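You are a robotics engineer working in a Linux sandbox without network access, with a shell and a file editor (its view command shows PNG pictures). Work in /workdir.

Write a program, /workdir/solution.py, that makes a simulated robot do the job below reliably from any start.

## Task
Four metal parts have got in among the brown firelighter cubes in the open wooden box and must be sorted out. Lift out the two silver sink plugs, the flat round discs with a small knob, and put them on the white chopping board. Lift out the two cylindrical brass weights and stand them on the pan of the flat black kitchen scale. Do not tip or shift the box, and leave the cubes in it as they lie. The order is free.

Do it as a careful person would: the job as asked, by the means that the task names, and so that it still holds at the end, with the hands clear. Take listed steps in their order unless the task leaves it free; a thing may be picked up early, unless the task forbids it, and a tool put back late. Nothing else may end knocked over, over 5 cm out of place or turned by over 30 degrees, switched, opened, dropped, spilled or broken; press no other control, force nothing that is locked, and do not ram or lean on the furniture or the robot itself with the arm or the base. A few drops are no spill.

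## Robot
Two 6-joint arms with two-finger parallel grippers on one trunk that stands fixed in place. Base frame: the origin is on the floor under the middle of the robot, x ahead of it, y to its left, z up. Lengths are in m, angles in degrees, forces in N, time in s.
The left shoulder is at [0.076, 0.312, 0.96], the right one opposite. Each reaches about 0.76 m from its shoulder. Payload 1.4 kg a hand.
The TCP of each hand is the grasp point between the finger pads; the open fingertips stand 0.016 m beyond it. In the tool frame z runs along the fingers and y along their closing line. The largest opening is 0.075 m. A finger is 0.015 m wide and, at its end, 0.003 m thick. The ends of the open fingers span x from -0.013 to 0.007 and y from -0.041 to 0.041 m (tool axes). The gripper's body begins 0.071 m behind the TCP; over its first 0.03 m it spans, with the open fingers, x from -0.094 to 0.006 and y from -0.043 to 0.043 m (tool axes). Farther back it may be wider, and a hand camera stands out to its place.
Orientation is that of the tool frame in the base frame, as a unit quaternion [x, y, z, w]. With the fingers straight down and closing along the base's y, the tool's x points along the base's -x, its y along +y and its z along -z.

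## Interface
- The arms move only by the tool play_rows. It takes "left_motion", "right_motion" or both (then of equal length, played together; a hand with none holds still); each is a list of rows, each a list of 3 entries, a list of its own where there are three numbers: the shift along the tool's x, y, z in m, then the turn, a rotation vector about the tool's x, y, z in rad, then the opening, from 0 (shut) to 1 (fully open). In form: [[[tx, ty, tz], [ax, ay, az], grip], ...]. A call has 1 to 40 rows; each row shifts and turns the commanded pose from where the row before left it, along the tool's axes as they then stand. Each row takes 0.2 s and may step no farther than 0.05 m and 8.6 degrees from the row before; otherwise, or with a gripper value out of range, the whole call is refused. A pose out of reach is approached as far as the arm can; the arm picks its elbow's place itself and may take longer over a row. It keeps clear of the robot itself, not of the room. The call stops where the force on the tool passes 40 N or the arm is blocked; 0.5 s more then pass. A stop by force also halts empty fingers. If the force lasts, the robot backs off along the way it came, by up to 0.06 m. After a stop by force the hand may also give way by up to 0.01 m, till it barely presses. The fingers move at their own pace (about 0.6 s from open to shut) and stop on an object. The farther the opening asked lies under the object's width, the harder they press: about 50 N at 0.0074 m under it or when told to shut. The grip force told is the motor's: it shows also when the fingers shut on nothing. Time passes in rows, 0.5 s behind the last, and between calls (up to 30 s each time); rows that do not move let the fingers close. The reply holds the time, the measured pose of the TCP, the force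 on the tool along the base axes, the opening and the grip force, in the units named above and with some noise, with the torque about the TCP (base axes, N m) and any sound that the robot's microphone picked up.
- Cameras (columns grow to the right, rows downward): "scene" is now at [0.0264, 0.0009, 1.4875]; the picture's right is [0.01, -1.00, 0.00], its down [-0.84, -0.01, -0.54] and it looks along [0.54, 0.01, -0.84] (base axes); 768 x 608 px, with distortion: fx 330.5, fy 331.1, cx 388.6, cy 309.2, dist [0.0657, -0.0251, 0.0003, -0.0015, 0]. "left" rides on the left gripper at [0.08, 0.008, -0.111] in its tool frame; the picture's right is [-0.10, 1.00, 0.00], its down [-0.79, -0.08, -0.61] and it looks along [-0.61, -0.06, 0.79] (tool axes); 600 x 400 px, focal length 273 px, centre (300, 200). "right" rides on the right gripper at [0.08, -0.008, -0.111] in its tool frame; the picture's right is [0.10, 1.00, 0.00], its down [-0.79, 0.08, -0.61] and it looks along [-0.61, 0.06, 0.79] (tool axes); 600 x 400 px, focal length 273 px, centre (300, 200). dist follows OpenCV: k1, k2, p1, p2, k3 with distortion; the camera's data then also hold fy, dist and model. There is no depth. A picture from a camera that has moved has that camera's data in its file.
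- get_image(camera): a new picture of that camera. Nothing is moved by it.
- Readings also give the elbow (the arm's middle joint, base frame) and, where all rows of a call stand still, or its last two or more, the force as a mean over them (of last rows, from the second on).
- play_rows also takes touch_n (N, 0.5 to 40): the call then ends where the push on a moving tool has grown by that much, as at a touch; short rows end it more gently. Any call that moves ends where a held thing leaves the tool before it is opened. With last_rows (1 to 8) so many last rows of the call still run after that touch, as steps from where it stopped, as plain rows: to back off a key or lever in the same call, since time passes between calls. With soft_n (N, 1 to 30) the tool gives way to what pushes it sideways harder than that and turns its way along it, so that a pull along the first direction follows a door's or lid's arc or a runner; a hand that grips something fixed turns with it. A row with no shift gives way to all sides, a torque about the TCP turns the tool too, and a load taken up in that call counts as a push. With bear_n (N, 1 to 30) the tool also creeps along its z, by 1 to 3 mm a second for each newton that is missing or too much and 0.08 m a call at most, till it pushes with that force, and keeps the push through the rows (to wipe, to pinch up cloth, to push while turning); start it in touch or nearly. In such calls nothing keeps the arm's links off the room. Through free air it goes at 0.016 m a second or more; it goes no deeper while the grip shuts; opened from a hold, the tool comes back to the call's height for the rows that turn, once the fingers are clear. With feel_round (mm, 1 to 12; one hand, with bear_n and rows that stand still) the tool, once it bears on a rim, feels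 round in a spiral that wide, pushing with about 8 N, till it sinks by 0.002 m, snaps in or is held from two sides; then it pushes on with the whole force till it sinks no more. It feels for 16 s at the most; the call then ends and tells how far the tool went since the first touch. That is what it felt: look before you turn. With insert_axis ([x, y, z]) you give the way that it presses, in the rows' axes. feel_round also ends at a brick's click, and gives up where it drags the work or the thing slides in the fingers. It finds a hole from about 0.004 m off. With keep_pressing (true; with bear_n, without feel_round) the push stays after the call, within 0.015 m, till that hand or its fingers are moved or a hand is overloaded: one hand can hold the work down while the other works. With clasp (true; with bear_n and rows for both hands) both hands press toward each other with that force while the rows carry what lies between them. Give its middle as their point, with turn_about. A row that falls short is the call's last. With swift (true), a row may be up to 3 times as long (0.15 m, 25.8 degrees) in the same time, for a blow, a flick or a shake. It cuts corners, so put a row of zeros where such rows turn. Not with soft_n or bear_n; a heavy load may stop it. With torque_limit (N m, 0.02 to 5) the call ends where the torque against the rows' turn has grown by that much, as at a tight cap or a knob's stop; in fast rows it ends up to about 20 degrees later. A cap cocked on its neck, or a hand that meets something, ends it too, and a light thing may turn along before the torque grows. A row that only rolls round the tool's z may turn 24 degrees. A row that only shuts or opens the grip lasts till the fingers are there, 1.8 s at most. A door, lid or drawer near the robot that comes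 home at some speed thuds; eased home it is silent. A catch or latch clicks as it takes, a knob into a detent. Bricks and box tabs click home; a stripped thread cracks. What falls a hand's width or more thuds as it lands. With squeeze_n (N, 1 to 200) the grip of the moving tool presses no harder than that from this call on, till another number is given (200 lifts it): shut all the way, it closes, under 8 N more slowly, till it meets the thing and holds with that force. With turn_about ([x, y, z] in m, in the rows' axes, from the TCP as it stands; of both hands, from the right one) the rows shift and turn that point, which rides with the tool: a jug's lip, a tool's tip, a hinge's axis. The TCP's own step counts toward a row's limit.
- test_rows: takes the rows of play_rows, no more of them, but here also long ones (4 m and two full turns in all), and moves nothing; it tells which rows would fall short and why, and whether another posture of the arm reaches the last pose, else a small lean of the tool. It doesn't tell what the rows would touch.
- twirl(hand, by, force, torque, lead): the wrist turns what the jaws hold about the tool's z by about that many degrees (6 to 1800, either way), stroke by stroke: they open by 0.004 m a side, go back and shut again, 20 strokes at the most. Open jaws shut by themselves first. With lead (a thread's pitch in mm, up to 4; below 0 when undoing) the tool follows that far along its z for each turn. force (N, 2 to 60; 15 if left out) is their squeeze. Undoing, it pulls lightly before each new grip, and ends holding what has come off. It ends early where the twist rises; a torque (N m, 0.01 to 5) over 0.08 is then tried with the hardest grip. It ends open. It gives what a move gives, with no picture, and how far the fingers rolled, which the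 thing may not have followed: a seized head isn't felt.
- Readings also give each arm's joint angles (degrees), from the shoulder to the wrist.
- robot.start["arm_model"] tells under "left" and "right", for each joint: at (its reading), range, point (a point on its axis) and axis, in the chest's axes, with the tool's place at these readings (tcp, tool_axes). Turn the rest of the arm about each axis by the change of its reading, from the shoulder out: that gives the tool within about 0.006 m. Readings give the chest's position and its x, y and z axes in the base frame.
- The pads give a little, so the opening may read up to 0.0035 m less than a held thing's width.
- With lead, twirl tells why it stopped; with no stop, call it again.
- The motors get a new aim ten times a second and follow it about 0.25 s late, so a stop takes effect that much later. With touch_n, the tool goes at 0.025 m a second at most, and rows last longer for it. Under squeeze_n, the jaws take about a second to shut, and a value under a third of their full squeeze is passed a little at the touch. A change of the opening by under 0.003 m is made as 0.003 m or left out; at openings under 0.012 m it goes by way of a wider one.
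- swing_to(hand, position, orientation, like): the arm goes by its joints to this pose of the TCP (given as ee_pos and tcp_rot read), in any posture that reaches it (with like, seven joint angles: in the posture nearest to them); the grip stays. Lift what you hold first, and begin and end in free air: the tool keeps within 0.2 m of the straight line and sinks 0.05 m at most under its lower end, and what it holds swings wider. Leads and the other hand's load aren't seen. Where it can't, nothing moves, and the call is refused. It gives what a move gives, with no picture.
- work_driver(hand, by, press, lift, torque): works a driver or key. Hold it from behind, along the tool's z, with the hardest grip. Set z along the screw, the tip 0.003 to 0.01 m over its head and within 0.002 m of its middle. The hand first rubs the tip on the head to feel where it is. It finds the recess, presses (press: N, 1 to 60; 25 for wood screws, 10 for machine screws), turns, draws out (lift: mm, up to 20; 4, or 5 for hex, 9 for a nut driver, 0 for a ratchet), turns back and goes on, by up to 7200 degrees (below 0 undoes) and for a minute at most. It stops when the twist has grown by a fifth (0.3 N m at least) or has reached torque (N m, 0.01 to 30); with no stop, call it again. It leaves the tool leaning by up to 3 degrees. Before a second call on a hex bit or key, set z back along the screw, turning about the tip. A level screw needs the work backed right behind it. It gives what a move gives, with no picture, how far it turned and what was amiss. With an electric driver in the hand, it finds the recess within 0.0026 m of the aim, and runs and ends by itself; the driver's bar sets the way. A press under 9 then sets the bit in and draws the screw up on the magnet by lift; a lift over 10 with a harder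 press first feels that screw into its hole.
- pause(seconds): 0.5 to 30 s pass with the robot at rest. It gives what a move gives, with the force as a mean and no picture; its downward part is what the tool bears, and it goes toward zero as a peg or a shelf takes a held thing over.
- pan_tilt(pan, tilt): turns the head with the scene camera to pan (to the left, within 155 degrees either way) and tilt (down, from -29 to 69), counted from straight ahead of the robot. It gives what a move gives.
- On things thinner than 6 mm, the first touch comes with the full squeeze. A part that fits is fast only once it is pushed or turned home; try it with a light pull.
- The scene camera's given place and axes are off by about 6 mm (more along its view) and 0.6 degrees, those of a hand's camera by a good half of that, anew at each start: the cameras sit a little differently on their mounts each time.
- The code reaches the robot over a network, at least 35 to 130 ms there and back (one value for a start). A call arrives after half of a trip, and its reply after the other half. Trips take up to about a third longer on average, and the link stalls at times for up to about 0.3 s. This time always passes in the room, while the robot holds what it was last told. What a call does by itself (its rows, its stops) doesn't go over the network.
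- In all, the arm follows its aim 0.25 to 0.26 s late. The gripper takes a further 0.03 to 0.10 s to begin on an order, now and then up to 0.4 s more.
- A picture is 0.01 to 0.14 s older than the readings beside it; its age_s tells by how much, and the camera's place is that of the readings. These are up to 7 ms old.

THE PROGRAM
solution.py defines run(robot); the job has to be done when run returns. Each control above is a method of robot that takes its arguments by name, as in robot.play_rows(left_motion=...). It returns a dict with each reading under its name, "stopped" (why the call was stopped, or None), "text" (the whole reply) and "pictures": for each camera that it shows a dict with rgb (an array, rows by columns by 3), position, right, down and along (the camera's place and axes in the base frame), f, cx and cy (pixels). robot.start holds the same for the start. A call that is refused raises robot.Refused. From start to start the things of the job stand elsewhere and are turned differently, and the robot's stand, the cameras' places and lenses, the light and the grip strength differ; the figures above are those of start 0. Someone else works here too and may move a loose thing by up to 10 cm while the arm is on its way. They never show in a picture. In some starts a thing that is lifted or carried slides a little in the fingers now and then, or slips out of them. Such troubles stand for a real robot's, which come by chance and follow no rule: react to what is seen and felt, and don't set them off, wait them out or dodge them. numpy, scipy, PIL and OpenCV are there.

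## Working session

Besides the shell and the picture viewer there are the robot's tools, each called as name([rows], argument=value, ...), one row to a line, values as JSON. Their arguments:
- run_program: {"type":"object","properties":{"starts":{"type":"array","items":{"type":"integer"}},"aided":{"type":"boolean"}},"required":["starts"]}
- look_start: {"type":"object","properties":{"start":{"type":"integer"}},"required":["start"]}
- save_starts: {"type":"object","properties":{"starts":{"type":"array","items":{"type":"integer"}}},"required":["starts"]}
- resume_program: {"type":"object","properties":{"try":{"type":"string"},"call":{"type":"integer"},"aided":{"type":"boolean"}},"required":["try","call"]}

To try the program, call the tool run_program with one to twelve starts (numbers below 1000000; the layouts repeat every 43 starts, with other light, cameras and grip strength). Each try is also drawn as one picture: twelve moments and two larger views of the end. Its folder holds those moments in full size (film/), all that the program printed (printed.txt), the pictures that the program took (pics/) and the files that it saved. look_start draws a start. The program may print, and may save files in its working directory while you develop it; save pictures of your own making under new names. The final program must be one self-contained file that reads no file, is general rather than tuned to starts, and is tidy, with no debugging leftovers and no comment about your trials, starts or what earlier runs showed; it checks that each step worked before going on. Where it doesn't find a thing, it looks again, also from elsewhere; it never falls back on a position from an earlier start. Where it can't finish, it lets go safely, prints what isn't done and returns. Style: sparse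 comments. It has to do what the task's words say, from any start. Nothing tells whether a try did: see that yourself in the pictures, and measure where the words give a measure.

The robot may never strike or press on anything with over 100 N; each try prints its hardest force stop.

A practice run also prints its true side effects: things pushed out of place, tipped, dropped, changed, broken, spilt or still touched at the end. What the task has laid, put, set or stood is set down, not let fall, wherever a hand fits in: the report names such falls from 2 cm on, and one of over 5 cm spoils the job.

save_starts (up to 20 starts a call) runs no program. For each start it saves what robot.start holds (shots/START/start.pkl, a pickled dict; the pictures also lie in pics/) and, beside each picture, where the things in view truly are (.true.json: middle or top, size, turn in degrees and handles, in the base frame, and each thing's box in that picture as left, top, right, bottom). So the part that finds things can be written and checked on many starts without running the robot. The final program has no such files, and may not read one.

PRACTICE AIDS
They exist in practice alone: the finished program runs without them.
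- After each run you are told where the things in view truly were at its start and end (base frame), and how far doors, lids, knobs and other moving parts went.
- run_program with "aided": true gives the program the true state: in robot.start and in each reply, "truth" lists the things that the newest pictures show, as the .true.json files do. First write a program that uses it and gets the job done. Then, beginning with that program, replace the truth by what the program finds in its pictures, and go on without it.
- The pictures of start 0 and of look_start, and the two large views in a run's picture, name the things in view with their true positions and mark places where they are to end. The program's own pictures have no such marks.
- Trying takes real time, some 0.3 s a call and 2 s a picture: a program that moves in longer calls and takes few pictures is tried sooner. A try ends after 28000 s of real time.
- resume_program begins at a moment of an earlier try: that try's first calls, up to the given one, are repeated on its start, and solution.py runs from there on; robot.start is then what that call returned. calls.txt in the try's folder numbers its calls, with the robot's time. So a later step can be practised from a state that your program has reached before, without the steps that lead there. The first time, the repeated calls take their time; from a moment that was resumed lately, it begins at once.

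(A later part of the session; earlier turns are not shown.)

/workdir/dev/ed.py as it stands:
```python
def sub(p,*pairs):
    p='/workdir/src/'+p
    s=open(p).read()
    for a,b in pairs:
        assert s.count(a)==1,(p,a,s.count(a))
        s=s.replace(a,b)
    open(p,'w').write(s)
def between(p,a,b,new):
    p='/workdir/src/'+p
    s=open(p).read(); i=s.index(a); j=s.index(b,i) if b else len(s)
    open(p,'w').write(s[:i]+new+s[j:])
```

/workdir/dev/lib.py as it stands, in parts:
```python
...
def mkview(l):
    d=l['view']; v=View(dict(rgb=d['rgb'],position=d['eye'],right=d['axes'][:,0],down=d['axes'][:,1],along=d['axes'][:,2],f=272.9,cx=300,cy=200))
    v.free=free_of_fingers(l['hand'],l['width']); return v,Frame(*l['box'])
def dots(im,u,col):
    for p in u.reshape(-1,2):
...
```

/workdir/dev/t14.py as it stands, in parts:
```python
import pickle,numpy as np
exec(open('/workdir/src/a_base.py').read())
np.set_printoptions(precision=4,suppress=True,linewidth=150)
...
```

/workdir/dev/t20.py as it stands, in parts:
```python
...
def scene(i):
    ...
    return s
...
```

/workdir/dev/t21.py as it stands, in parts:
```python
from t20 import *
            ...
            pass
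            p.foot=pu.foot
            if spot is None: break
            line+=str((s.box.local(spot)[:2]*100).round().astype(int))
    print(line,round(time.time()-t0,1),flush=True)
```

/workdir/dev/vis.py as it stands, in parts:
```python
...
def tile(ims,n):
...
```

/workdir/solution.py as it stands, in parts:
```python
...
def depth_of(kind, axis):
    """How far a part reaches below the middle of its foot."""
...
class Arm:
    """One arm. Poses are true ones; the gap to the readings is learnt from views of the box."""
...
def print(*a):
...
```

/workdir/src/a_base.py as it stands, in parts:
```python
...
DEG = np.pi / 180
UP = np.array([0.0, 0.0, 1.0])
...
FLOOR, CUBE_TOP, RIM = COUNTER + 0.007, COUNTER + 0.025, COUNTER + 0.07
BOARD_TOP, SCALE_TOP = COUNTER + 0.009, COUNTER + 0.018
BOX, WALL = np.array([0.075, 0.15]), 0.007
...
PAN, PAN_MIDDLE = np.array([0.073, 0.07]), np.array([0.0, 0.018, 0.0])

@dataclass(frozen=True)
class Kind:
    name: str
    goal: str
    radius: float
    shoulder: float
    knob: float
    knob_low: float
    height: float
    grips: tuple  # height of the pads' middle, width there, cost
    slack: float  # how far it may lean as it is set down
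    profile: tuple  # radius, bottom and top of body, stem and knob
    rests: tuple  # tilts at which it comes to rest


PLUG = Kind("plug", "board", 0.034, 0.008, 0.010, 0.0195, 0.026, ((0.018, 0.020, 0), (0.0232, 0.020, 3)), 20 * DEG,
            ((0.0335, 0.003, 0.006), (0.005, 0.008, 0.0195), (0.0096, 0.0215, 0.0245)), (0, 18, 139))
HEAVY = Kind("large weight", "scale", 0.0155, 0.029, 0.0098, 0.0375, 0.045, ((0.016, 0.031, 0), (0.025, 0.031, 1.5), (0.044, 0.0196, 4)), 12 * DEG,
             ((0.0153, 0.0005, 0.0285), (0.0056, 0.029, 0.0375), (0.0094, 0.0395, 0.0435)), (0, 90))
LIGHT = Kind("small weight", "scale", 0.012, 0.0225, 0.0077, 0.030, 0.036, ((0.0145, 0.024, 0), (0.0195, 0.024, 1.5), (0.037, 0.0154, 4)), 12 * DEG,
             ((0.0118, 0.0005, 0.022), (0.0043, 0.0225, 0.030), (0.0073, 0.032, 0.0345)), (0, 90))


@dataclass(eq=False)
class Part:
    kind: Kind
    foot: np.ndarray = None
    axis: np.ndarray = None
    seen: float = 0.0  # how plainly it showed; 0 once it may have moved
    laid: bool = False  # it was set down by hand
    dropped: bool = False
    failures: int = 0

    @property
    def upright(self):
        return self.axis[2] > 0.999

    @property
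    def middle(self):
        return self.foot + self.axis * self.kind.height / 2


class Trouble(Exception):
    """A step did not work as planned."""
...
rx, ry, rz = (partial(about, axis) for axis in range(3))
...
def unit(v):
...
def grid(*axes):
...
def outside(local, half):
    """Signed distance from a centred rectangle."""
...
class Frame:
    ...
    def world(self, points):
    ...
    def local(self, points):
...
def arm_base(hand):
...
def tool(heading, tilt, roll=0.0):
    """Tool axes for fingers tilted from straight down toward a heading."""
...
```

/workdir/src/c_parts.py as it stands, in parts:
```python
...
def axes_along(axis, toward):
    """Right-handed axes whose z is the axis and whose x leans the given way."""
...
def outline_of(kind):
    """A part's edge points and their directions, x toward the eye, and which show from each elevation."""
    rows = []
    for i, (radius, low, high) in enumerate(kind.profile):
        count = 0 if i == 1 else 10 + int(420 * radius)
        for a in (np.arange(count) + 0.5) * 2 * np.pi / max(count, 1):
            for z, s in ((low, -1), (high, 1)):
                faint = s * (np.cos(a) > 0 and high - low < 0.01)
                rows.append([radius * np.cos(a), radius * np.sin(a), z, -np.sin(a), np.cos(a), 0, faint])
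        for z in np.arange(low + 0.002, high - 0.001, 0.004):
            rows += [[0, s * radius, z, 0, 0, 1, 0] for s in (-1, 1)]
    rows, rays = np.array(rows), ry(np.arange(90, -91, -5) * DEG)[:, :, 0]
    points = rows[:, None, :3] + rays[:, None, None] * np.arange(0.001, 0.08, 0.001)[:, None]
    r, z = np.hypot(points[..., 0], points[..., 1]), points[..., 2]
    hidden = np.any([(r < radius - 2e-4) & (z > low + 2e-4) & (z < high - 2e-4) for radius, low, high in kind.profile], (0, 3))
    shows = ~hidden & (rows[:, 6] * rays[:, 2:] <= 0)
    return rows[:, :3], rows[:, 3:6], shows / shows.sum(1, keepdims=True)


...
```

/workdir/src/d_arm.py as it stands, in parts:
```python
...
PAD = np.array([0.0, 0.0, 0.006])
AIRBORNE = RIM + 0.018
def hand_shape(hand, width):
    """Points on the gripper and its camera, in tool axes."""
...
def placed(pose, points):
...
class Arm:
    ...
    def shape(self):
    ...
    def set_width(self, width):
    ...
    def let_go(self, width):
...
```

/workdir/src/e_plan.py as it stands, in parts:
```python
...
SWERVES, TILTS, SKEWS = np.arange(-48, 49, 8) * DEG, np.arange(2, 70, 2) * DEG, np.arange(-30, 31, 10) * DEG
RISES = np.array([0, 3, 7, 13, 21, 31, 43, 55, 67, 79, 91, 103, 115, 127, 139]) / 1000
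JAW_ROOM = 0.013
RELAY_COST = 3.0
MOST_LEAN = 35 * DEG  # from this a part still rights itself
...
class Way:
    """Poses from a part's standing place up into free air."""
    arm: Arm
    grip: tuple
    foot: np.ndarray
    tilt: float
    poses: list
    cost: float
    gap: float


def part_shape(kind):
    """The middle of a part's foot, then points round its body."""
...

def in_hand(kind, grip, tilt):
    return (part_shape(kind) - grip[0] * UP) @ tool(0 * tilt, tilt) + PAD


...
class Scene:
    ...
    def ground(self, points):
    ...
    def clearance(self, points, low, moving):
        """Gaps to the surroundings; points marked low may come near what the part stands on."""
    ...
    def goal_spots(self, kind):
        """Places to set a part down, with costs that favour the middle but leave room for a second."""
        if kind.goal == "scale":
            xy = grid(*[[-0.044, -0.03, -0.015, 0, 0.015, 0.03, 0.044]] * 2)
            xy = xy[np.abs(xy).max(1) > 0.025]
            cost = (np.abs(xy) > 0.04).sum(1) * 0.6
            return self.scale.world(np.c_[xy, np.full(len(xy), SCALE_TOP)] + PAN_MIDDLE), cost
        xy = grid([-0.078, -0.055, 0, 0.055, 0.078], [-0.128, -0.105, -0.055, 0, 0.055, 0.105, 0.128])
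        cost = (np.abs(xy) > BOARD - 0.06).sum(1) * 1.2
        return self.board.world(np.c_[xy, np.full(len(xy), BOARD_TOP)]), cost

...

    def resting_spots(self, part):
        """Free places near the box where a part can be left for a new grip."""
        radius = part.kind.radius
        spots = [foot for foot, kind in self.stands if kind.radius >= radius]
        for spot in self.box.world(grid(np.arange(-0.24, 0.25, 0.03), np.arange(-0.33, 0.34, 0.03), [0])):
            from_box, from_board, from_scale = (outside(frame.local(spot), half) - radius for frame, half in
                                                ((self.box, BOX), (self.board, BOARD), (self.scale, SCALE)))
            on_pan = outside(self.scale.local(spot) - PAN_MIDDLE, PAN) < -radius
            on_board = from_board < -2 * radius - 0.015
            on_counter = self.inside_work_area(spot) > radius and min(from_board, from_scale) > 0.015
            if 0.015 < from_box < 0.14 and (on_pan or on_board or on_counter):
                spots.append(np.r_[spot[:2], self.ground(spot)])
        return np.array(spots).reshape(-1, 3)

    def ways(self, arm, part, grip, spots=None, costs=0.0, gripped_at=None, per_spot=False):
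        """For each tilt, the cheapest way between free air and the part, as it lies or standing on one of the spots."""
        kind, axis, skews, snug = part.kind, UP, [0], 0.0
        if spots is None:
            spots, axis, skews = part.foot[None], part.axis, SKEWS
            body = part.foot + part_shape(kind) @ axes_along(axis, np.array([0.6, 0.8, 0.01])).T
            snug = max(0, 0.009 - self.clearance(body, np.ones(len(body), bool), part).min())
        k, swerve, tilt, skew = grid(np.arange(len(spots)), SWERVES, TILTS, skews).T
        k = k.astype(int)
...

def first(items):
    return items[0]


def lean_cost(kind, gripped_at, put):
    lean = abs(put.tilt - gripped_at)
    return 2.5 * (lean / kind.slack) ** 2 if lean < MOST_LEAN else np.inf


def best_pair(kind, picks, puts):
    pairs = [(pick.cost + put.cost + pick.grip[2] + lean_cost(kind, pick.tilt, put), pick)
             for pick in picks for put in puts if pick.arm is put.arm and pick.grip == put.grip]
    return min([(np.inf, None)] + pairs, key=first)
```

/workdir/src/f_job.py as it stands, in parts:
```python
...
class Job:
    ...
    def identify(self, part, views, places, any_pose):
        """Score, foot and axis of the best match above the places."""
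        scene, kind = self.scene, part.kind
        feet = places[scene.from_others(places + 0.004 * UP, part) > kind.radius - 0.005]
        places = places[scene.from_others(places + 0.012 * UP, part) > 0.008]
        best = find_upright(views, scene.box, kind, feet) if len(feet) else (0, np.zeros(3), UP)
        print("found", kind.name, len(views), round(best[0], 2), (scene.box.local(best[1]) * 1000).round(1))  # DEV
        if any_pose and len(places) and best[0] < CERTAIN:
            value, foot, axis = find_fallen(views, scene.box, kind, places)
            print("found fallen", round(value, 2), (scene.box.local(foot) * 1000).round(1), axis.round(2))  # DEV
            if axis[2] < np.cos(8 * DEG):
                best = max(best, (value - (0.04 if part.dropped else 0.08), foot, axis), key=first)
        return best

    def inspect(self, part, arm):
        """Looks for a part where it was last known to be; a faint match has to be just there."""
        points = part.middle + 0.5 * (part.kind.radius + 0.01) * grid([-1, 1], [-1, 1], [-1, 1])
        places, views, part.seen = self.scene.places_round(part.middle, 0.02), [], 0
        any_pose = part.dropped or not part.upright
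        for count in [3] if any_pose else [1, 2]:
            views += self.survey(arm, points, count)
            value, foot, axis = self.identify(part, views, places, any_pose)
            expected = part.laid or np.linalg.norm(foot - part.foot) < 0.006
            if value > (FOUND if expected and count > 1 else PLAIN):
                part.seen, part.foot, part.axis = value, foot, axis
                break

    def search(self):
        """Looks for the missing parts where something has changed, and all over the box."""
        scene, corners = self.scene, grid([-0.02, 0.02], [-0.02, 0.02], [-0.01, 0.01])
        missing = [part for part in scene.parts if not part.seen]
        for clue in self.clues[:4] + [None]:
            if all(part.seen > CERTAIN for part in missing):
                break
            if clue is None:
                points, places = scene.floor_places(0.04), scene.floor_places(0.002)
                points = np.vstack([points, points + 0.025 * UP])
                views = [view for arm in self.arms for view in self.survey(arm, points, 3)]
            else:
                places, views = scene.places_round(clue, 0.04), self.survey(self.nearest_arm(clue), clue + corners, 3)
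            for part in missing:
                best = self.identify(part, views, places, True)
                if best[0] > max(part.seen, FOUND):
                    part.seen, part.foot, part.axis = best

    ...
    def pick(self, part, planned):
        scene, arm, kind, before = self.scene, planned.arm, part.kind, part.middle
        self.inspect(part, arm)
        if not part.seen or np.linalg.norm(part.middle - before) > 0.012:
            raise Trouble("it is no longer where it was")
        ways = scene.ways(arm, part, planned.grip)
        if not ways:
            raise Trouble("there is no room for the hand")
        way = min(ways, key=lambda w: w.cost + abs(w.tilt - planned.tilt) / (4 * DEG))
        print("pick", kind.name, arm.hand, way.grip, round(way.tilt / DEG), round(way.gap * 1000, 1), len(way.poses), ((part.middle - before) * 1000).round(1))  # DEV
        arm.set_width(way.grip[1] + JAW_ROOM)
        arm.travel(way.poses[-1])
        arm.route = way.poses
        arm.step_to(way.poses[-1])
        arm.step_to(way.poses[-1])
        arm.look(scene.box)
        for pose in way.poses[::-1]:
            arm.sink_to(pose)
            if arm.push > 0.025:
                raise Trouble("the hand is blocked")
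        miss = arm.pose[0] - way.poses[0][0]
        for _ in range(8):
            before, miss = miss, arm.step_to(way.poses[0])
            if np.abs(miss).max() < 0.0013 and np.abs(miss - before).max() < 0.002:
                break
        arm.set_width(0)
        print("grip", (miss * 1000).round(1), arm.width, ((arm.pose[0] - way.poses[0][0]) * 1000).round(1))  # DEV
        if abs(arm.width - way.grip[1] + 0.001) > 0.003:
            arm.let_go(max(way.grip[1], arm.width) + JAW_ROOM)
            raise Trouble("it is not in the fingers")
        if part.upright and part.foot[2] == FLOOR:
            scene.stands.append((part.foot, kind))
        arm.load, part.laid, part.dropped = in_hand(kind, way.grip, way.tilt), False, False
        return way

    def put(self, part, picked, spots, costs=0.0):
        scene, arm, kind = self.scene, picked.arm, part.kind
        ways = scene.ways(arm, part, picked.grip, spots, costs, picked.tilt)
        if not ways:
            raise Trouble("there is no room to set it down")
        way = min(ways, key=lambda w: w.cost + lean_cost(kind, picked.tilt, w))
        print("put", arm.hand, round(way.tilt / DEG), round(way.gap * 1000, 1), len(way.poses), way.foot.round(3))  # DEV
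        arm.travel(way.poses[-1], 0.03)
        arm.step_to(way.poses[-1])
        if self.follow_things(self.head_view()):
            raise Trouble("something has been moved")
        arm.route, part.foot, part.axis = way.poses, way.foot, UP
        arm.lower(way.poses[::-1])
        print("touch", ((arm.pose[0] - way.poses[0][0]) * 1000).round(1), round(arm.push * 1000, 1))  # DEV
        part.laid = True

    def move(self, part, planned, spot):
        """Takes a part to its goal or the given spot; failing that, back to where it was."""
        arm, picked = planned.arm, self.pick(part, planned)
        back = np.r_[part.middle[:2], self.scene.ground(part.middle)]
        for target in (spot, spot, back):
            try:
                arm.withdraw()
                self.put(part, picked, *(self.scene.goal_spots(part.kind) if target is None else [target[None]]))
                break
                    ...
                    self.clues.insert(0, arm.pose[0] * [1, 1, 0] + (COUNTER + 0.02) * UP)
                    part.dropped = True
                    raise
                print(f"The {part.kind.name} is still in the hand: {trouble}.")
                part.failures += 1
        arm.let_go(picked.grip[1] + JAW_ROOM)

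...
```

```bash
cd /workdir; cp -r src src_v2; cd dev; python t21.py 0 9 18 22 25 31 > /tmp/plan_before.txt & python - <<'E'
import time; time.sleep(3)
from ed import *
between('a_base.py','@dataclass(frozen=True)\nclass Kind','@dataclass(eq=False)','''@dataclass(frozen=True)
class Grip:
    height: float  # of the pads' middle above the part's foot
    width: float
    cost: float = 0.0
    room: float = 0.013
    twist: float = 0.0  # a quarter turn for a disc that is taken by its faces
    inset: float = 0.0  # of the pads' middle from the part's axis

    @property
    def opening(self):
        return self.width + self.room


@dataclass(frozen=True)
class Kind:
    name: str
    goal: str
    radius: float
    shoulder: float
    knob: float
    height: float
    slack: float  # how far it may lean as it is set down
    rests: tuple  # tilts at which it comes to rest
    grips: tuple
    profile: tuple  # radius, bottom and top of body, stem and knob


PLUG = Kind("plug", "board", 0.034, 0.008, 0.010, 0.026, 20 * DEG, (0, 18, 139),
            (Grip(0.018, 0.020), Grip(0.0232, 0.020, 3)),
            ((0.0335, 0.003, 0.006), (0.005, 0.008, 0.0195), (0.0096, 0.0215, 0.0245)))
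HEAVY = Kind("large weight", "scale", 0.0155, 0.029, 0.0098, 0.045, 12 * DEG, (0, 90),
             (Grip(0.016, 0.031), Grip(0.025, 0.031, 1.5), Grip(0.044, 0.0196, 4)),
             ((0.0153, 0.0005, 0.0285), (0.0056, 0.029, 0.0375), (0.0094, 0.0395, 0.0435)))
LIGHT = Kind("small weight", "scale", 0.012, 0.0225, 0.0077, 0.036, 12 * DEG, (0, 90),
             (Grip(0.0145, 0.024), Grip(0.0195, 0.024, 1.5), Grip(0.037, 0.0154, 4)),
             ((0.0118, 0.0005, 0.022), (0.0043, 0.0225, 0.030), (0.0073, 0.032, 0.0345)))
RIM_GRIPS = tuple(Grip(0.004, 0.007, 4, 0.02, twist * DEG, 0.026) for twist in (-90, 90))


''')
sub('a_base.py',('''    dropped: bool = False
    failures: int = 0
''','''    dropped: bool = False
    failures: int = 0
    blocked: tuple = ()  # tool axes with which the hand did not get to it
'''),('''    @property
    def middle(self):''','''    @property
    def toppled(self):
        return self.axis[2] < 0.5

    @property
    def spot(self):
        return np.r_[self.foot, self.axis]

    @property
    def middle(self):'''))
sub('c_parts.py',('''            rows += [[0, s * radius, z, 0, 0, 1, 0] for s in (-1, 1)]
''','''            rows += [[0, s * radius, z, 0, 0, 1, 0] for s in (-1, 1)]
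    if kind is PLUG:  # the hole in its underside
        turns = np.arange(18, 360, 36) * DEG
        rows += [[0.0045 * c, 0.0045 * s, 0.003, -s, c, 0, 0] for c, s in zip(np.cos(turns), np.sin(turns))]
'''),('np.arange(0.001, 0.08, 0.001)[:, None]','np.arange(0.001, 0.08, 0.0005)[:, None]'))
sub('e_plan.py',('JAW_ROOM = 0.013\n',''),('''    grip: tuple
    foot: np.ndarray
    tilt: float
''','''    grip: Grip
    spot: np.ndarray  # the part's foot and axis
    angle: float  # between the fingers and that axis
'''),('''"""Poses from a part's standing place up into free air."""''','''"""Poses from a part's place up into free air."""'''),
('''def in_hand(kind, grip, tilt):
    return (part_shape(kind) - grip[0] * UP) @ tool(0 * tilt, tilt) + PAD
''','''def in_hand(kind, grip, angle):
    return (part_shape(kind) - [-grip.inset, 0, grip.height]) @ tool(0.0, angle, grip.twist) + PAD


def standing(feet):
    return np.c_[feet, np.tile(UP, (len(feet), 1))]
'''),
('''            cost = (np.abs(xy) > 0.04).sum(1) * 0.6
            return self.scale.world(np.c_[xy, np.full(len(xy), SCALE_TOP)] + PAN_MIDDLE), cost''','''            cost = (np.abs(xy) > 0.04).sum(1) * 0.6
            return standing(self.scale.world(np.c_[xy, np.full(len(xy), SCALE_TOP)] + PAN_MIDDLE)), cost'''),
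('return self.board.world(np.c_[xy, np.full(len(xy), BOARD_TOP)]), cost','return standing(self.board.world(np.c_[xy, np.full(len(xy), BOARD_TOP)])), cost'),
('''    def resting_spots(self, part):
        """Free places near the box where a part can be left for a new grip."""
        radius = part.kind.radius
        spots = [foot for foot, kind in self.stands if kind.radius >= radius]
''','''    def resting_places(self, radius):
        """Free places in and near the box where a part can be left for a new grip."""
        spots = [foot for foot, kind in self.stands if kind.radius >= radius]
'''))
between('e_plan.py','    def ways(self','def first(items)','''    def lying_spots(self, kind):
        """Spots on which a toppled weight can be laid crosswise."""
        places = self.resting_places(PLUG.radius + 0.001)
        axes = rz(np.array([-125, -90, -55, 55, 90, 125]) * DEG)[:, :, 0]
        return np.array([np.r_[place - axis * kind.height / 2 + kind.radius * UP, axis]
                         for place in places[::1 + len(places) // 8] for axis in axes]).reshape(-1, 6)

    def ways(self, arm, part, grip, spots=None, costs=0.0, gripped_at=None, per_spot=False):
        """For each tilt, the cheapest way between free air and the part, as it lies or on one of the spots."""
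        kind, skews, snug, blocked = part.kind, [0], 0.0, ()
        if spots is None:
            spots, skews, blocked = part.spot[None], SKEWS, part.blocked
            body = part.foot + part_shape(kind) @ axes_along(part.axis, np.array([0.6, 0.8, 0.01])).T
            snug = max(0, 0.009 - self.clearance(body, np.ones(len(body), bool), part).min())
        elif grip.twist:
            gripped_at = np.pi / 2
        k, swerve, tilt, skew = grid(np.arange(len(spots)), SWERVES, TILTS, skews).T
        k = k.astype(int)
        foot, axis = spots[k, :3], spots[k, 3:]
        heading = np.arctan2(*(foot - arm_base(arm.hand)).T[1::-1]) + swerve
        x, y, _ = np.einsum("ni,nij->jn", axis, tool(heading, tilt))
        roll = skew + (np.arctan2(-y, -x) if grip.twist else np.arctan(y / (x + 1e-9)))
        x, askew, z = np.einsum("ni,nij->jn", axis, tool(heading, tilt, roll))
        roll = (roll + grip.twist + np.pi) % (2 * np.pi) - np.pi
        R, angle = tool(heading, tilt, roll), np.arctan2(-x, -z)
        if gripped_at is None:
            if grip.twist:
                askew, angle = np.hypot(askew, z), np.full(len(k), np.pi / 2)
            load, pad = in_hand(kind, grip, angle), foot + grip.height * axis - grip.inset * R[..., 2]
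        else:
            load = in_hand(kind, grip, np.full(len(k), gripped_at))
            hanging = (load - PAD) @ np.swapaxes(R, 1, 2)
            pad = np.c_[foot[:, :2] - hanging[:, 0, :2], self.ground(foot) - hanging[..., 2].min(1)]
        hand = hand_shape(arm.hand, grip.opening)
        low = np.r_[(hand[:, 2] > -0.022), np.ones(load.shape[1], bool)]
        allowed = np.r_[np.zeros(len(hand)), np.full(load.shape[1], snug)]

        def pose_of(rows, pad, tilt):
            R = tool(heading[rows], tilt, roll[rows])
            return pad - R @ PAD, R

        def points_of(rows, pose):
            return np.concatenate([placed(pose, hand), placed(pose, load[rows])], 1)

        def gap_of(points):
            return (self.clearance(points, low, part) + allowed).min(-1)

        def price(gap):
            return np.where(gap > 0.0015, (np.maximum(0.011 - gap, 0) / 0.003) ** 2, np.inf)

        tips = placed((pad - R @ PAD, R), hand[hand[:, 2] > 0.013])
        sunk = self.ground(pad) - tips[..., 2].min(1)
        if kind is PLUG and gripped_at is None and not grip.twist:
            sunk = np.maximum(sunk, 0.0055 - np.einsum("nki,ni->nk", tips - foot[:, None], axis).min(1))
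        sunk = np.maximum(sunk, 0)
        pad = pad + sunk[:, None] * UP
        spare = arm.spare((pad - R @ PAD, R))
        cost = (np.broadcast_to(costs, len(spots))[k] + 0.5 * (swerve / (40 * DEG)) ** 2
                + 0.5 * (tilt / (60 * DEG)) ** 2 + 0.5 * (roll / (60 * DEG)) ** 2
                + np.maximum(1 - spare / (12 * DEG), 0) ** 2 + (askew / 0.17) ** 2 + (sunk / 0.004) ** 2
                + sum(4 * np.exp(-4 * ((R - axes) ** 2).sum((1, 2))) for axes in blocked))
        rows = np.flatnonzero((spare > 0) & (sunk < 0.009) & (np.abs(askew) < 0.4))
        rough = cost[rows] + np.concatenate([price(gap_of(points_of(r, pose_of(r, pad[r], tilt[r]))))
                                             for r in np.array_split(rows, len(rows) // 1000 + 1)])
        rows = rows[np.argsort(rough)[:np.isfinite(rough).sum()]]
        if not len(rows):
            return []
        group = tilt + 2 * k * per_spot
        rows = np.concatenate([rows[group[rows] == g][:2 if per_spot else 10] for g in np.unique(group[rows])])
        slope, rows = np.tile([0, 0.3, 0.7], len(rows)), np.repeat(rows, 3)

        away, closing = UP - slope[:, None] * rz(heading[rows])[:, :, 0], R[rows, :, 1]
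        along_pads = unit(away - closing * (away * closing).sum(1, keepdims=True)) * np.hypot(1, slope)[:, None]
        tilts, gap, steps = tilt[rows], np.full(len(rows), np.inf), []
        rising, length = np.ones(len(rows), bool), np.zeros(len(rows), int)
        for rise in RISES:
            at = pad[rows] + rise * away + min(rise, 0.031) * (along_pads - away)
            while True:
                pose = pose_of(rows, at, tilts)
                short = rising & (arm.spare(pose) < 0)
                if not np.any(short & (tilts < 80 * DEG)):
                    break
                tilts = tilts + short * DEG
            points = points_of(rows, pose)
            gap[rising] = np.minimum(gap[rising], gap_of(points[rising]))
            gap[short] = 0
            length += rising
            rising &= ~short & (points[..., 2].min(1) < AIRBORNE)
            steps.append(pose)
        total = cost[rows] + price(gap * ~rising) + 0.3 * slope + 0.5 * ((tilts - tilt[rows]) / (20 * DEG)) ** 2
        best = {}
        for i in np.argsort(-total):
            if np.isfinite(total[i]):
                poses = [(p[i], R[i]) for p, R in steps[:length[i]]]
                best[group[rows[i]]] = Way(arm, grip, spots[k[rows[i]]], angle[rows[i]], poses, total[i], gap[i])
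        return list(best.values())

    def plan(self, arms, part):
        """The cheapest way to move a part toward its goal: cost, pick, and the spot to leave it on, if any."""
        kind, goal, best = part.kind, self.goal_spots(part.kind), (np.inf, None, None)
        grips = kind.grips + (RIM_GRIPS if kind is PLUG and part.toppled else ())
        picks, puts = [], []
        for grip in grips:
            if grip.cost < best[0]:
                for arm in arms:
                    picks += self.ways(arm, part, grip)
                    puts += self.ways(arm, part, grip, *goal)
                best = (*best_pair(kind, picks, puts), None)
        if best[0] < RELAY_COST + 2 or not (picks and puts):
            return best
        spots = standing(self.resting_places(kind.radius))
        if kind is not PLUG and part.toppled:
            spots = np.vstack([spots, self.lying_spots(kind)])
        stops = [way for arm in {way.arm for way in picks + puts} for grip in grips if len(spots)
                 for way in self.ways(arm, part, grip, spots, per_spot=True)]
        for spot in spots:
            there = [way for way in stops if np.array_equal(way.spot, spot)]
            cost, pick = best_pair(kind, picks, there)
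            cost += best_pair(kind, [way for way in there if not way.grip.twist], puts)[0]
            best = min(best, (cost + RELAY_COST + 5 * max(0, outside(self.box.local(spot[:3]), BOX)), pick, spot), key=first)
        return best


''')
sub('e_plan.py',('lean = abs(put.tilt - gripped_at)','lean = abs(put.angle - gripped_at)'),
('pick.grip[2] + lean_cost(kind, pick.tilt, put)','pick.grip.cost + lean_cost(kind, pick.angle, put)'))
sub('f_job.py',
('best = max(best, (value - (0.04 if part.dropped else 0.08), foot, axis), key=first)','best = max(best, (value - (0.04 if part.dropped else 0.08), foot, axis), key=first)'),
('''                part.seen, part.foot, part.axis = value, foot, axis
                break''','''                part.found(value, foot, axis)
                break'''),
('                    part.seen, part.foot, part.axis = best','                    part.found(*best)'),
('any_pose = part.dropped or not part.upright\n        for count in [3] if any_pose else [1, 2]:','for count in [3] if part.dropped else [1, 2]:'),
('value, foot, axis = self.identify(part, views, places, any_pose)','value, foot, axis = self.identify(part, views, places, part.dropped)'),
('abs(w.tilt - planned.tilt)','abs(w.angle - planned.angle)'),
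('way.grip, round(way.tilt / DEG), round(way.gap * 1000, 1), len(way.poses), ((part','(way.grip.height, round(way.grip.twist / DEG)), round(way.angle / DEG), round(way.gap * 1000, 1), len(way.poses), ((part'),
('arm.set_width(way.grip[1] + JAW_ROOM)','arm.set_width(way.grip.opening)'),
('''            if arm.push > 0.025:
''','''            if arm.push > 0.025:
                part.blocked += (way.poses[0][1],)
'''),
('abs(arm.width - way.grip[1] + 0.001)','abs(arm.width - way.grip.width + 0.001)'),
('arm.let_go(max(way.grip[1], arm.width) + JAW_ROOM)','arm.let_go(max(way.grip.width, arm.width) + way.grip.room)'),
('arm.load, part.laid, part.dropped = in_hand(kind, way.grip, way.tilt), False, False','arm.load, part.laid, part.blocked = in_hand(kind, way.grip, way.angle), False, ()'),
('spots, costs, picked.tilt)','spots, costs, picked.angle)'),
('lean_cost(kind, picked.tilt, w))','lean_cost(kind, picked.angle, w))'),
('round(way.tilt / DEG), round(way.gap * 1000, 1), len(way.poses), way.foot.round(3))','round(way.angle / DEG), round(way.gap * 1000, 1), len(way.poses), way.spot.round(3))'),
('arm.route, part.foot, part.axis = way.poses, way.foot, UP','arm.route, part.foot, part.axis = way.poses, way.spot[:3], way.spot[3:]'),
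('        part.laid = True\n','        part.laid, part.dropped = True, not part.upright or abs(way.angle - picked.angle) > kind.slack\n'),
('''        back = np.r_[part.middle[:2], self.scene.ground(part.middle)]
        for target in (spot, spot, back):''','''        for target in (spot, spot, part.spot):'''),
('                    part.dropped = True\n','                    part.foot, part.dropped = None, True\n'),
('arm.let_go(picked.grip[1] + JAW_ROOM)','arm.let_go(picked.grip.opening)'),
)
sub('a_base.py',('''    @property
    def upright(self):''','''    def found(self, seen, foot, axis):
        self.seen, self.foot, self.axis = seen, foot, axis
        self.dropped = self.dropped or not self.upright

    @property
    def upright(self):'''),('    dropped: bool = False\n','    dropped: bool = False  # it may lie anyhow\n'))
s=open('t21.py').read().replace('pi.tilt','pi.angle').replace('pu.tilt','pu.angle').replace('p.foot=pu.foot','p.foot,p.axis=pu.spot[:3],pu.spot[3:]').replace('s.box.local(spot)','s.box.local(spot[:3])')
open('t21b.py','w').write(s)
E
wait; grep -n "knob_low" ../src/*.py; python t21b.py 0 9 18 22 25 31 > /tmp/plan_after.txt; cat /tmp/plan_before.txt /tmp/plan_after.txt
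```

```text
 0 |p2 l0:1.2(42/48 11/17) |H l0:0.6(40/40 12/20) |L l0:0.6(40/42 11/13) |p1 l0:6.4(24/24 12/11)[-2 10] r0:2.8(48/46 9/30) 15.7
 9 |p2 r0:0.5(32/32 11/40) |H r0:2.8(44/48 10/10) |L r2:5.8(54/56 10/12) |p1 r0:1.3(30/32 10/41) 14.1
18 |p2 r0:0.7(32/32 10/40) |H l2:6.1(56/58 10/11) |L r2:7.4(54/56 11/12) |p1 l0:7.9(32/44 10/11)[-2 10] r0:1.2(46/48 10/20) 23.8
22 |p2 l0:4.4(42/42 11/17)[-3 21] r0:0.2(24/24 27/43) |H l0:7.9(38/38 13/17)[ 0 21] r1:4.0(54/60 12/13) |L l0:13.7(42/42 11/17)[-3 21] r2:9.1(58/66 12/9) |p1 l0:14.3(42/42 6/17)[-3 21] r0:0.2(24/24 27/42) 59.7
25 |p2 l0:0.8(44/44 11/35) |H l0:4.6(38/38 12/12)[-3 21] r0:0.8(52/52 12/13) |L l0:6.1(42/42 12/12)[-3 21] r0:2.0(52/54 11/11) |p1 l0:9.5(38/44 8/11) 37.9
31 |p2 l0:0.7(42/42 11/12) |H l0:0.7(40/40 10/22) |L l0:0.7(42/44 12/12) |p1 l0:4.7(24/24 10/11)[-2 10] r0:1.4(42/42 10/35) 17.9
 0 |p2 l0:1.2(42/48 11/17) |H l0:0.6(40/40 12/20) |L l0:0.6(40/42 11/13) |p1 l0:6.4(24/24 12/11)[-2 10] r0:2.8(48/46 9/30) 15.1
 9 |p2 r0:0.5(32/32 11/40) |H r0:2.8(44/48 10/10) |L r2:5.8(54/56 10/12) |p1 r0:2.4(30/32 10/11) 13.8
18 |p2 r0:0.7(32/32 10/40) |H l2:6.1(56/58 10/11) |L r2:7.4(54/56 11/12) |p1 l0:7.4(32/44 10/11)[-2 10] r0:0.8(32/32 10/40) 20.1
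22 |p2 l0:4.4(42/42 11/17)[-3 21] r0:0.2(24/24 27/43) |H l0:7.9(38/38 13/17)[ 0 21] r1:4.0(54/60 12/13) |L l0:13.7(42/42 11/17)[-3 21] r2:9.1(58/66 12/9) |p1 l0:14.3(42/42 6/17)[-3 21] r0:0.2(24/24 27/42) 58.5
25 |p2 l0:0.8(44/44 11/35) |H l0:4.6(38/38 12/12)[-3 21] r0:0.8(52/52 12/13) |L l0:6.1(42/42 12/12)[-3 21] r0:2.0(52/54 11/11) |p1 l0:9.3(38/44 8/11) 36.4
31 |p2 l0:0.7(42/42 11/12) |H l0:0.7(40/40 10/22) |L l0:0.7(42/44 12/12) |p1 l0:4.7(24/24 10/11)[-2 10] r0:1.4(42/42 10/35) 16.8
```

```bash
cd /workdir/dev; python - <<'E'
from ed import *
sub('a_base.py',('''    def found(self, seen, foot, axis):
        self.seen, self.foot, self.axis = seen, foot, axis
        self.dropped = self.dropped or not self.upright

''',''))
sub('f_job.py',
('''                part.found(value, foot, axis)
''','''                part.seen, part.foot, part.axis = value, foot, axis
'''),
('part.found(*best)','part.seen, part.foot, part.axis = best'),
('for count in [3] if part.dropped else [1, 2]:','any_pose = part.dropped or not part.upright\n        for count in [3] if any_pose else [1, 2]:'),
('self.identify(part, views, places, part.dropped)','self.identify(part, views, places, any_pose)'),
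('True, not part.upright or abs(way.angle - picked.angle) > kind.slack','True, not part.upright'),
('''            if axis[2] < np.cos(8 * DEG):
                best = max(best, (value - (0.04 if part.dropped else 0.08), foot, axis), key=first)
''','''            if axis[2] < np.cos(8 * DEG) and value > best[0] + (0.04 if part.dropped else 0.08):
                best = (value - 0.04, foot, axis)
'''))
s=open('lib.py').read()
s=s.replace("d=l['view']; v=View","d=l['view']\n    if d['rgb'].ndim<3: d=dict(d,rgb=cv2.imdecode(d['rgb'],1))\n    v=View")
open('lib.py','w').write(s)
E
cat > exp5.py <<'E'


# ---- development only: the hand lets each part fall once, to practise the recovery
_pick, _rows, _run5, TRUTH = Job.pick, Arm.run_rows, _run, [None]
DROP = dict(rng=None, done=[], at=None)


def slim(v):
    return dict(rgb=cv2.imencode('.jpg', v.rgb.astype(np.uint8), [1, 97])[1], eye=v.eye, axes=v.axes, f=v.f, centre=v.centre, truth=TRUTH[0])


def pick5(self, part, planned):
    way = _pick(self, part, planned)
    if DROP['rng'] is None:
        DROP['rng'] = np.random.default_rng(int(abs(self.scene.box.origin[1]) * 1e6))
    DROP['at'] = None
    if not any(p is part for p in DROP['done']):
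        DROP['done'].append(part)
        DROP['at'] = int(DROP['rng'].choice([6, 7, 8, 9, 10] + [len(way.poses)] * 7))
    return way


def rows5(self, rows):
    if DROP['at'] is not None and self.holding:
        DROP['at'] -= 1
        if DROP['at'] < 0:
            DROP['at'] = None
            _rows(self, rows[:1 + int(DROP['rng'].integers(len(rows)))])
            width, self.load = self.width, None
            self.set_width(width + 0.012)
            self.robot.pause(seconds=1)
            self.set_width(0)
            self.command = self.q
            print('dev drop at', self.pose[0].round(3))
            raise Trouble('TEST DROP')
    _rows(self, rows)


class Spy:
    def __init__(self, robot):
        self.robot = robot

    def __getattr__(self, name):
        return getattr(self.robot, name)

    def get_image(self, camera):
        reply = self.robot.get_image(camera=camera)
        TRUTH[0] = [t for t in reply.get('truth') or [] if 'centre' in t and any(k in t['name'] for k in ('plug', 'weight', 'kindling'))]
        if camera == 'scene':
            print('dev truth', [(t['name'][:4], t['centre'], t['tilt']) for t in TRUTH[0] if t['tilt'] > 3])
        return reply


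def _run(robot):
    _run5(Spy(robot))


Job.pick, Arm.run_rows = pick5, rows5
MOST_ROUNDS, MOST_FAILURES = 40, 7
_print = lambda *a: None
E
cat > mk5.sh <<'E'
cd /workdir; src/mk.sh; cat dev/exp5.py >> solution.py; python -c "import solution"
E
sh mk5.sh; cat > t62.py <<'E'
from t20 import *
# plans for fallen parts
for i in map(int,sys.argv[1:]):
  for name,k,where,tilt in (('plug board',1,'board',139),('plug box',1,(0,.03),139),('light box',3,(0,0),90),('heavy box',2,(0.02,0.05),90)):
    s=scene(i); p=s.parts[k]
    for o in s.parts: o.seen=o is p
    line=f'{i} {name:10s}'; t0=time.time()
    for az in range(0,360,45):
        a=(rz(az*DEG)@ry(tilt*DEG))[:,2]
        c=s.box.world(np.r_[where,FLOOR]) if where!='board' else np.r_[s.board.origin[:2]*.7+s.box.origin[:2]*.3-[.03,0],BOARD_TOP]
        p.axis=a; p.foot=c-a*[1,1,0]*p.kind.height/2+depth_of(p.kind,a)*UP
        cost,w,spot=s.plan(arms,p)
        line+=' |   ---    ' if w is None else f' |{w.arm.hand[0]}{cost:4.1f} {w.angle/DEG:3.0f}{" " if spot is None else "s" if spot[5]>.5 else "L"}'
    print(line,round(time.time()-t0),flush=True)
E
(timeout 550 python t62.py 0 > /tmp/a.txt & timeout 550 python t62.py 18 > /tmp/b.txt; wait); cat /tmp/a.txt /tmp/b.txt
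```

```text
0 plug board |   ---     |l18.2  90  |r11.5  90  |r 9.8  90  |r 9.9  90  |r 9.9  90  |r 9.8  90  |r10.5  90  68
0 plug box   |r19.0  90  |l12.3  90  |l10.4  90  |l11.7  90  |r13.1  90  |r10.6  90  |r10.2  90  |r13.2  90  70
0 light box  |l29.4 100  |l21.1  94  |l21.9  90  |l33.8 -67L |r31.6 -42L |l22.5  90  |l19.5  92  |l24.7  97  111
0 heavy box  |l21.9  97  |l17.3  92  |l29.9 -80L |l26.1 -71L |r24.7 -58L |r25.3 -53L |l19.2  93  |l23.5  98  109
18 plug board |   ---     |   ---     |r11.7  90  |r 9.8  90  |r10.0  90  |r 9.9  90  |r 9.9  90  |r11.3  90  47
18 plug box   |   ---     |l13.5  90  |l11.9  90  |l13.1  90  |r13.1  90  |r11.3  90  |r10.3  90  |r13.5  90  49
18 light box  |r36.7 118L |r37.5 122L |l29.0  90  |r37.3 -88L |r37.8 -60L |r38.2 -58L |r31.2  92  |r36.2  99  53
18 heavy box  |r37.0 110L |l29.1  93  |r48.0 115L |r40.9 -90L |r37.7 -65L |r39.4 -64L |r45.3 -68L |r25.9  95  55
```

run_program(starts=[0,13,16,20], aided=true)

```text
start 0: the program ran to its end; ended at 688 s after 522 calls; force stops 0; side effects: sink drain1 plug was dropped, not set down; plug was let fall 10 cm into its place; picture: runs/035_start0/film.png
truly, at the start (base frame, m): plug middle [0.47, 0.264, 0.93], turned 90.0 degrees; chopping board top [0.675, -0.149, 0.919], turned 90.0 degrees; plug middle [0.51, 0.068, 0.93], turned 90.0 degrees; two hundred gram weight middle [0.49, 0.136, 0.94], turned 90.0 degrees; kitchen scale pan top [0.68, 0.148, 0.928], turned 180.0 degrees; hundred gram weight middle [0.49, 0.196, 0.935], turned 90.0 degrees; firelighter cube middle [0.535, 0.266, 0.926], turned 90.0 degrees; kindling box middle [0.49, 0.166, 0.945], turned -180.0 degrees; chopping board middle [0.675, -0.149, 0.914], turned 87.0 degrees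; firelighter cube middle [0.535, 0.196, 0.926], turned 90.0 degrees
truly, at the end (base frame, m): plug middle [0.575, -0.083, 0.932], turned 67.0 degrees; chopping board top [0.675, -0.149, 0.919], turned 90.0 degrees; plug middle [0.572, -0.197, 0.932], turned 115.0 degrees; two hundred gram weight middle [0.654, 0.117, 0.951], turned 77.0 degrees; kitchen scale pan top [0.68, 0.148, 0.928], turned -180.0 degrees; hundred gram weight middle [0.652, 0.179, 0.946], turned 83.0 degrees; firelighter cube middle [0.535, 0.266, 0.926], turned 90.0 degrees; kindling box middle [0.49, 0.166, 0.945], turned -180.0 degrees; firelighter cube middle [0.445, 0.136, 0.926], turned 90.0 degrees; firelighter cube middle [0.535, 0.196, 0.926], turned 90.0 degrees; kitchen scale tare button middle [0.625, 0.252, 0.929], slid to -0.0 (shut 0.0, open 0.002)
truly, parts that move: kitchen scale tare button slides from 0 (shut) to 2 (open) mm: -0 at the start, -0 to -0 on the way, -0 at the end; island chest top drawer slides from 0 (shut) to 440 (open) mm: 0 at the start, 0 to 0 on the way, 0 at the end; island chest second drawer slides from 0 (shut) to 440 (open) mm: 0 at the start, 0 to 0 on the way, 0 at the end; island chest third drawer slides from 0 (shut) to 440 (open) mm: 0 at the start, 0 to 0 on the way, 0 at the end

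start 13: the program ran to its end; ended at 745 s after 526 calls; force stops 0; side effects: none; picture: runs/035_start13/film.png
truly, at the start (base frame, m): plug middle [0.47, 0.294, 0.93], turned 90.0 degrees; chopping board top [0.61, -0.178, 0.919], turned 110.0 degrees; plug middle [0.51, 0.098, 0.93], turned 90.0 degrees; two hundred gram weight middle [0.49, 0.166, 0.94], turned 90.0 degrees; kitchen scale pan top [0.68, 0.178, 0.928], turned 180.0 degrees; hundred gram weight middle [0.49, 0.226, 0.935], turned 90.0 degrees; chopping board middle [0.61, -0.178, 0.914], turned 107.0 degrees; firelighter cube middle [0.535, 0.296, 0.926], turned 90.0 degrees; kindling box middle [0.49, 0.196, 0.945], turned -180.0 degrees; island chest top drawer middle [0.61, -0.116, 0.785], slid to 0.0 (shut 0.0, open 0.44); firelighter cube middle [0.535, 0.226, 0.926], turned 90.0 degrees; island chest second drawer middle [0.61, -0.116, 0.655], slid to 0.0 (shut 0.0, open 0.44); kitchen scale tare button middle [0.625, 0.282, 0.929], slid to -0.0 (shut 0.0, open 0.002)
truly, at the end (base frame, m): plug middle [0.597, -0.129, 0.932], turned 44.0 degrees; chopping board top [0.61, -0.178, 0.919], turned 110.0 degrees; plug middle [0.493, -0.158, 0.932], turned 60.0 degrees; two hundred gram weight middle [0.659, 0.133, 0.951], turned 77.0 degrees; kitchen scale pan top [0.68, 0.178, 0.928], turned -180.0 degrees; hundred gram weight middle [0.653, 0.193, 0.946], turned 82.0 degrees; firelighter cube middle [0.535, 0.296, 0.926], turned 90.0 degrees; kindling box middle [0.49, 0.196, 0.945], turned -180.0 degrees; firelighter cube middle [0.445, 0.166, 0.926], turned 90.0 degrees; firelighter cube middle [0.535, 0.226, 0.926], turned 90.0 degrees; kitchen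 scale tare button middle [0.625, 0.282, 0.929], slid to -0.0 (shut 0.0, open 0.002)
truly, parts that move: island chest top drawer slides from 0 (shut) to 440 (open) mm: 0 at the start, 0 to 0 on the way, 0 at the end; island chest second drawer slides from 0 (shut) to 440 (open) mm: 0 at the start, 0 to 0 on the way, 0 at the end; kitchen scale tare button slides from 0 (shut) to 2 (open) mm: -0 at the start, -0 to -0 on the way, -0 at the end

start 16: the program ran to its end; ended at 750 s after 521 calls; force stops 0; side effects: none; picture: runs/035_start16/film.png
truly, at the start (base frame, m): plug middle [0.397, 0.228, 0.93], turned 90.0 degrees; chopping board top [0.505, -0.245, 0.919], turned 99.0 degrees; plug middle [0.437, 0.032, 0.93], turned 90.0 degrees; two hundred gram weight middle [0.417, 0.1, 0.94], turned 90.0 degrees; kitchen scale pan top [0.607, 0.112, 0.928], turned -180.0 degrees; hundred gram weight middle [0.417, 0.16, 0.935], turned 90.0 degrees; firelighter cube middle [0.462, 0.23, 0.926], turned 90.0 degrees; kindling box middle [0.417, 0.13, 0.945], turned -180.0 degrees; firelighter cube middle [0.462, 0.16, 0.926], turned 90.0 degrees; firelighter cube middle [0.372, 0.1, 0.926], turned 90.0 degrees; kitchen scale tare button middle [0.552, 0.216, 0.929], slid to -0.0 (shut 0.0, open 0.002); kitchen scale middle [0.607, 0.13, 0.919], turned -180.0 degrees; chopping board middle [0.505, -0.245, 0.914], turned 96.0 degrees
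truly, at the end (base frame, m): plug middle [0.378, -0.254, 0.932], turned 25.0 degrees; chopping board top [0.505, -0.245, 0.919], turned 99.0 degrees; plug middle [0.447, -0.193, 0.932], turned 53.0 degrees; two hundred gram weight middle [0.576, 0.083, 0.951], turned 95.0 degrees; kitchen scale pan top [0.607, 0.112, 0.928], turned -180.0 degrees; hundred gram weight middle [0.575, 0.14, 0.946], turned 95.0 degrees; firelighter cube middle [0.462, 0.23, 0.926], turned 90.0 degrees; chopping board middle [0.505, -0.245, 0.914], turned 96.0 degrees; firelighter cube middle [0.462, 0.16, 0.926], turned 90.0 degrees; kindling box middle [0.417, 0.13, 0.945], turned -180.0 degrees; firelighter cube middle [0.372, 0.1, 0.926], turned 90.0 degrees; kitchen scale tare button middle [0.552, 0.216, 0.929], slid to -0.0 (shut 0.0, open 0.002)
truly, parts that move: kitchen scale tare button slides from 0 (shut) to 2 (open) mm: -0 at the start, -0 to -0 on the way, -0 at the end; island chest top drawer slides from 0 (shut) to 440 (open) mm: 0 at the start, 0 to 0 on the way, 0 at the end

start 20: the program ran to its end; ended at 832 s after 577 calls; force stops 0; side effects: weight100 was dropped, not set down; picture: runs/035_start20/film.png
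truly, at the start (base frame, m): plug middle [0.47, 0.281, 0.93], turned 90.0 degrees; chopping board top [0.694, -0.183, 0.919], turned 101.0 degrees; plug middle [0.51, 0.085, 0.93], turned 90.0 degrees; two hundred gram weight middle [0.49, 0.153, 0.94], turned 90.0 degrees; kitchen scale pan top [0.68, 0.165, 0.928], turned -180.0 degrees; hundred gram weight middle [0.49, 0.213, 0.935], turned 90.0 degrees; firelighter cube middle [0.445, 0.153, 0.926], turned 90.0 degrees; kindling box middle [0.49, 0.183, 0.945], turned -180.0 degrees; firelighter cube middle [0.535, 0.283, 0.926], turned 90.0 degrees; firelighter cube middle [0.535, 0.213, 0.926], turned 90.0 degrees; kitchen scale tare button middle [0.625, 0.269, 0.929], slid to -0.0 (shut 0.0, open 0.002); kitchen scale middle [0.68, 0.183, 0.919], turned -180.0 degrees
truly, at the end (base frame, m): plug middle [0.597, -0.25, 0.932], turned 36.0 degrees; chopping board top [0.694, -0.183, 0.919], turned 101.0 degrees; plug middle [0.58, -0.137, 0.932], turned 69.0 degrees; two hundred gram weight middle [0.652, 0.194, 0.951], turned 90.0 degrees; kitchen scale pan top [0.68, 0.165, 0.928], turned 180.0 degrees; firelighter cube middle [0.534, 0.283, 0.926], turned 90.0 degrees; kindling box middle [0.489, 0.183, 0.945], turned -180.0 degrees; firelighter cube middle [0.445, 0.153, 0.926], turned 90.0 degrees; firelighter cube middle [0.534, 0.213, 0.926], turned 90.0 degrees; kitchen scale tare button middle [0.625, 0.269, 0.929], slid to -0.0 (shut 0.0, open 0.002)
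truly, parts that move: kitchen scale tare button slides from 0 (shut) to 2 (open) mm: -0 at the start, -0 to -0 on the way, -0 at the end; island chest top drawer slides from 0 (shut) to 440 (open) mm: 0 at the start, 0 to 0 on the way, 0 at the end
```

```bash
cd /workdir; cat > dev/lg5.sh <<'E'
#!/bin/bash
grep "^pick\|^The\|^Not\|^dev truth \[(\|^dev drop\|^Look\|^Stop\|fallen\|Error" /workdir/runs/$1/log.txt | sed 's/has to be tried again//; s/  */ /g' | uniq | cut -c1-${2:-100}
E
chmod +x dev/lg5.sh; for r in 0 20; do echo == $r; dev/lg5.sh 035_start$r | tail -n +5; done; for r in 13 16; do echo == $r; dev/lg5.sh 035_start$r | grep -v fallen; done
```

```text
== 0
The small weight : TEST DROP.
found fallen 0.12 [-32.1 -59. 929. ] [-1. -0.06 0.02]
pick large weight left (0.016, 0) 36 11.0 11 [ 2.5 -0. 0. ]
dev drop at [0.486 0.14 1.009]
The large weight : TEST DROP.
pick plug left (0.018, 0) 40 11.5 11 [-1. 1.5 0. ]
dev drop at [0.524 0.002 1.065]
The plug : TEST DROP.
pick plug right (0.018, 0) 30 40.5 11 [-2. 0.5 0. ]
dev truth [('plug', [0.573, -0.196, 1.026], 4)]
pick small weight left (0.0145, 0) 38 11.6 11 [ 1. -0. 0.]
dev truth [('hund', [0.646, 0.176, 1.041], 8)]
pick large weight left (0.016, 0) 40 12.9 11 [ 1. -0. 0.]
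dev truth [('two ', [0.642, 0.116, 1.037], 7)]
pick plug left (0.018, 0) 32 9.5 11 [2. 1.5 0. ]
dev drop at [ 0.557 -0.057 1.063]
The plug : TEST DROP.
pick plug right (0.018, 0) 38 37.3 11 [-1.5 2.5 0. ]
dev truth [('plug', [0.576, -0.08, 1.028], 4)]
== 20
dev drop at [0.491 0.158 1.027]
The large weight : TEST DROP.
pick large weight left (0.016, 0) 38 11.1 11 [ 0. -0.5 0. ]
dev truth [('two ', [0.637, 0.194, 1.032], 5)]
pick plug left (0.018, 0) 42 10.8 11 [-0.5 -0.5 0. ]
The plug : the left arm stopped: stopped in row 3 (left hand): the held thing left the tool; the com
pick plug left (0.018, 0) 44 11.1 11 [-0.5 0.5 0. ]
dev truth [('plug', [0.578, -0.132, 1.041], 16)]
pick plug left (0.018, 0) 24 10.4 11 [0. 0.5 0. ]
dev drop at [0.468 0.285 1.037]
The plug : TEST DROP.
pick plug left (0.018, 0) 22 9.9 11 [0.5 0.5 0. ]
dev truth [('plug', [0.463, -0.012, 1.027], 6)]
pick plug right (0.018, 0) 28 23.6 11 [ 2. -0. 0.]
dev truth [('plug', [0.598, -0.249, 1.035], 8)]
found fallen 0.11 [ 30.7 31.3 928.8] [ 0.99 -0.15 0.02]
found fallen 0.12 [ 46.5 83.2 929.2] [-0.04 1. 0. ]
found fallen 0.13 [ 32.3 28.7 928.8] [ 0.99 -0.12 0.04]
found fallen 0.11 [ 45.4 84.4 928.8] [0.03 1. 0.03]
Not done: a small weight is not on the scale.
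== 13
pick small weight left (0.0145, 0) 40 14.8 11 [ 1.5 -1. 0. ]
dev drop at [0.482 0.222 1.016]
The small weight : TEST DROP.
pick large weight left (0.016, 0) 38 11.5 11 [-0.5 -0. 0. ]
dev drop at [0.485 0.162 1.001]
The large weight : TEST DROP.
pick plug left (0.018, 0) 42 10.3 11 [ 0. -0. 0.]
dev drop at [0.499 0.095 1. ]
The plug : TEST DROP.
pick small weight left (0.0145, 0) 40 13.3 11 [ 0. -0.5 0. ]
dev truth [('hund', [0.642, 0.192, 1.036], 6)]
pick plug left (0.018, 0) 44 11.0 11 [-1. 0.5 0. ]
dev truth [('plug', [0.49, -0.151, 1.041], 9)]
pick large weight left (0.016, 0) 42 12.8 11 [ 0. -1. 0.]
dev truth [('two ', [0.641, 0.134, 1.033], 6)]
pick plug left (0.018, 0) 18 11.1 11 [-5. -0.5 0. ]
dev drop at [0.468 0.239 1.042]
The plug : TEST DROP.
pick plug left (0.018, 0) 36 11.2 11 [-5. 0.5 0. ]
dev truth [('plug', [0.59, -0.124, 1.054], 27)]
== 16
pick large weight left (0.016, 0) 26 12.3 11 [1.5 0.5 0. ]
dev drop at [0.419 0.108 1.026]
The large weight : TEST DROP.
pick small weight left (0.0145, 0) 26 16.3 11 [ 0. -1. 0.]
dev drop at [0.414 0.167 1.006]
The small weight : TEST DROP.
pick plug right (0.018, 0) 18 10.4 11 [-1.5 -1. 0. ]
dev drop at [0.431 0.039 1.015]
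The plug : TEST DROP.
pick small weight left (0.0145, 0) 26 15.5 11 [ 1. -0.5 0. ]
dev truth [('hund', [0.569, 0.141, 1.031], 6)]
pick plug left (0.018, 0) 32 10.6 11 [-0.5 -0.5 0. ]
dev drop at [0.392 0.229 0.992]
The plug : TEST DROP.
pick large weight left (0.016, 0) 28 14.3 11 [ 0. -1. 0.]
dev truth [('two ', [0.567, 0.086, 1.038], 7)]
pick plug right (0.018, 0) 18 12.5 11 [-1. -0. 0.]
pick plug left (0.018, 0) 28 11.1 11 [0.5 0.5 0. ]
dev truth [('plug', [0.363, -0.219, 1.049], 21)]
```

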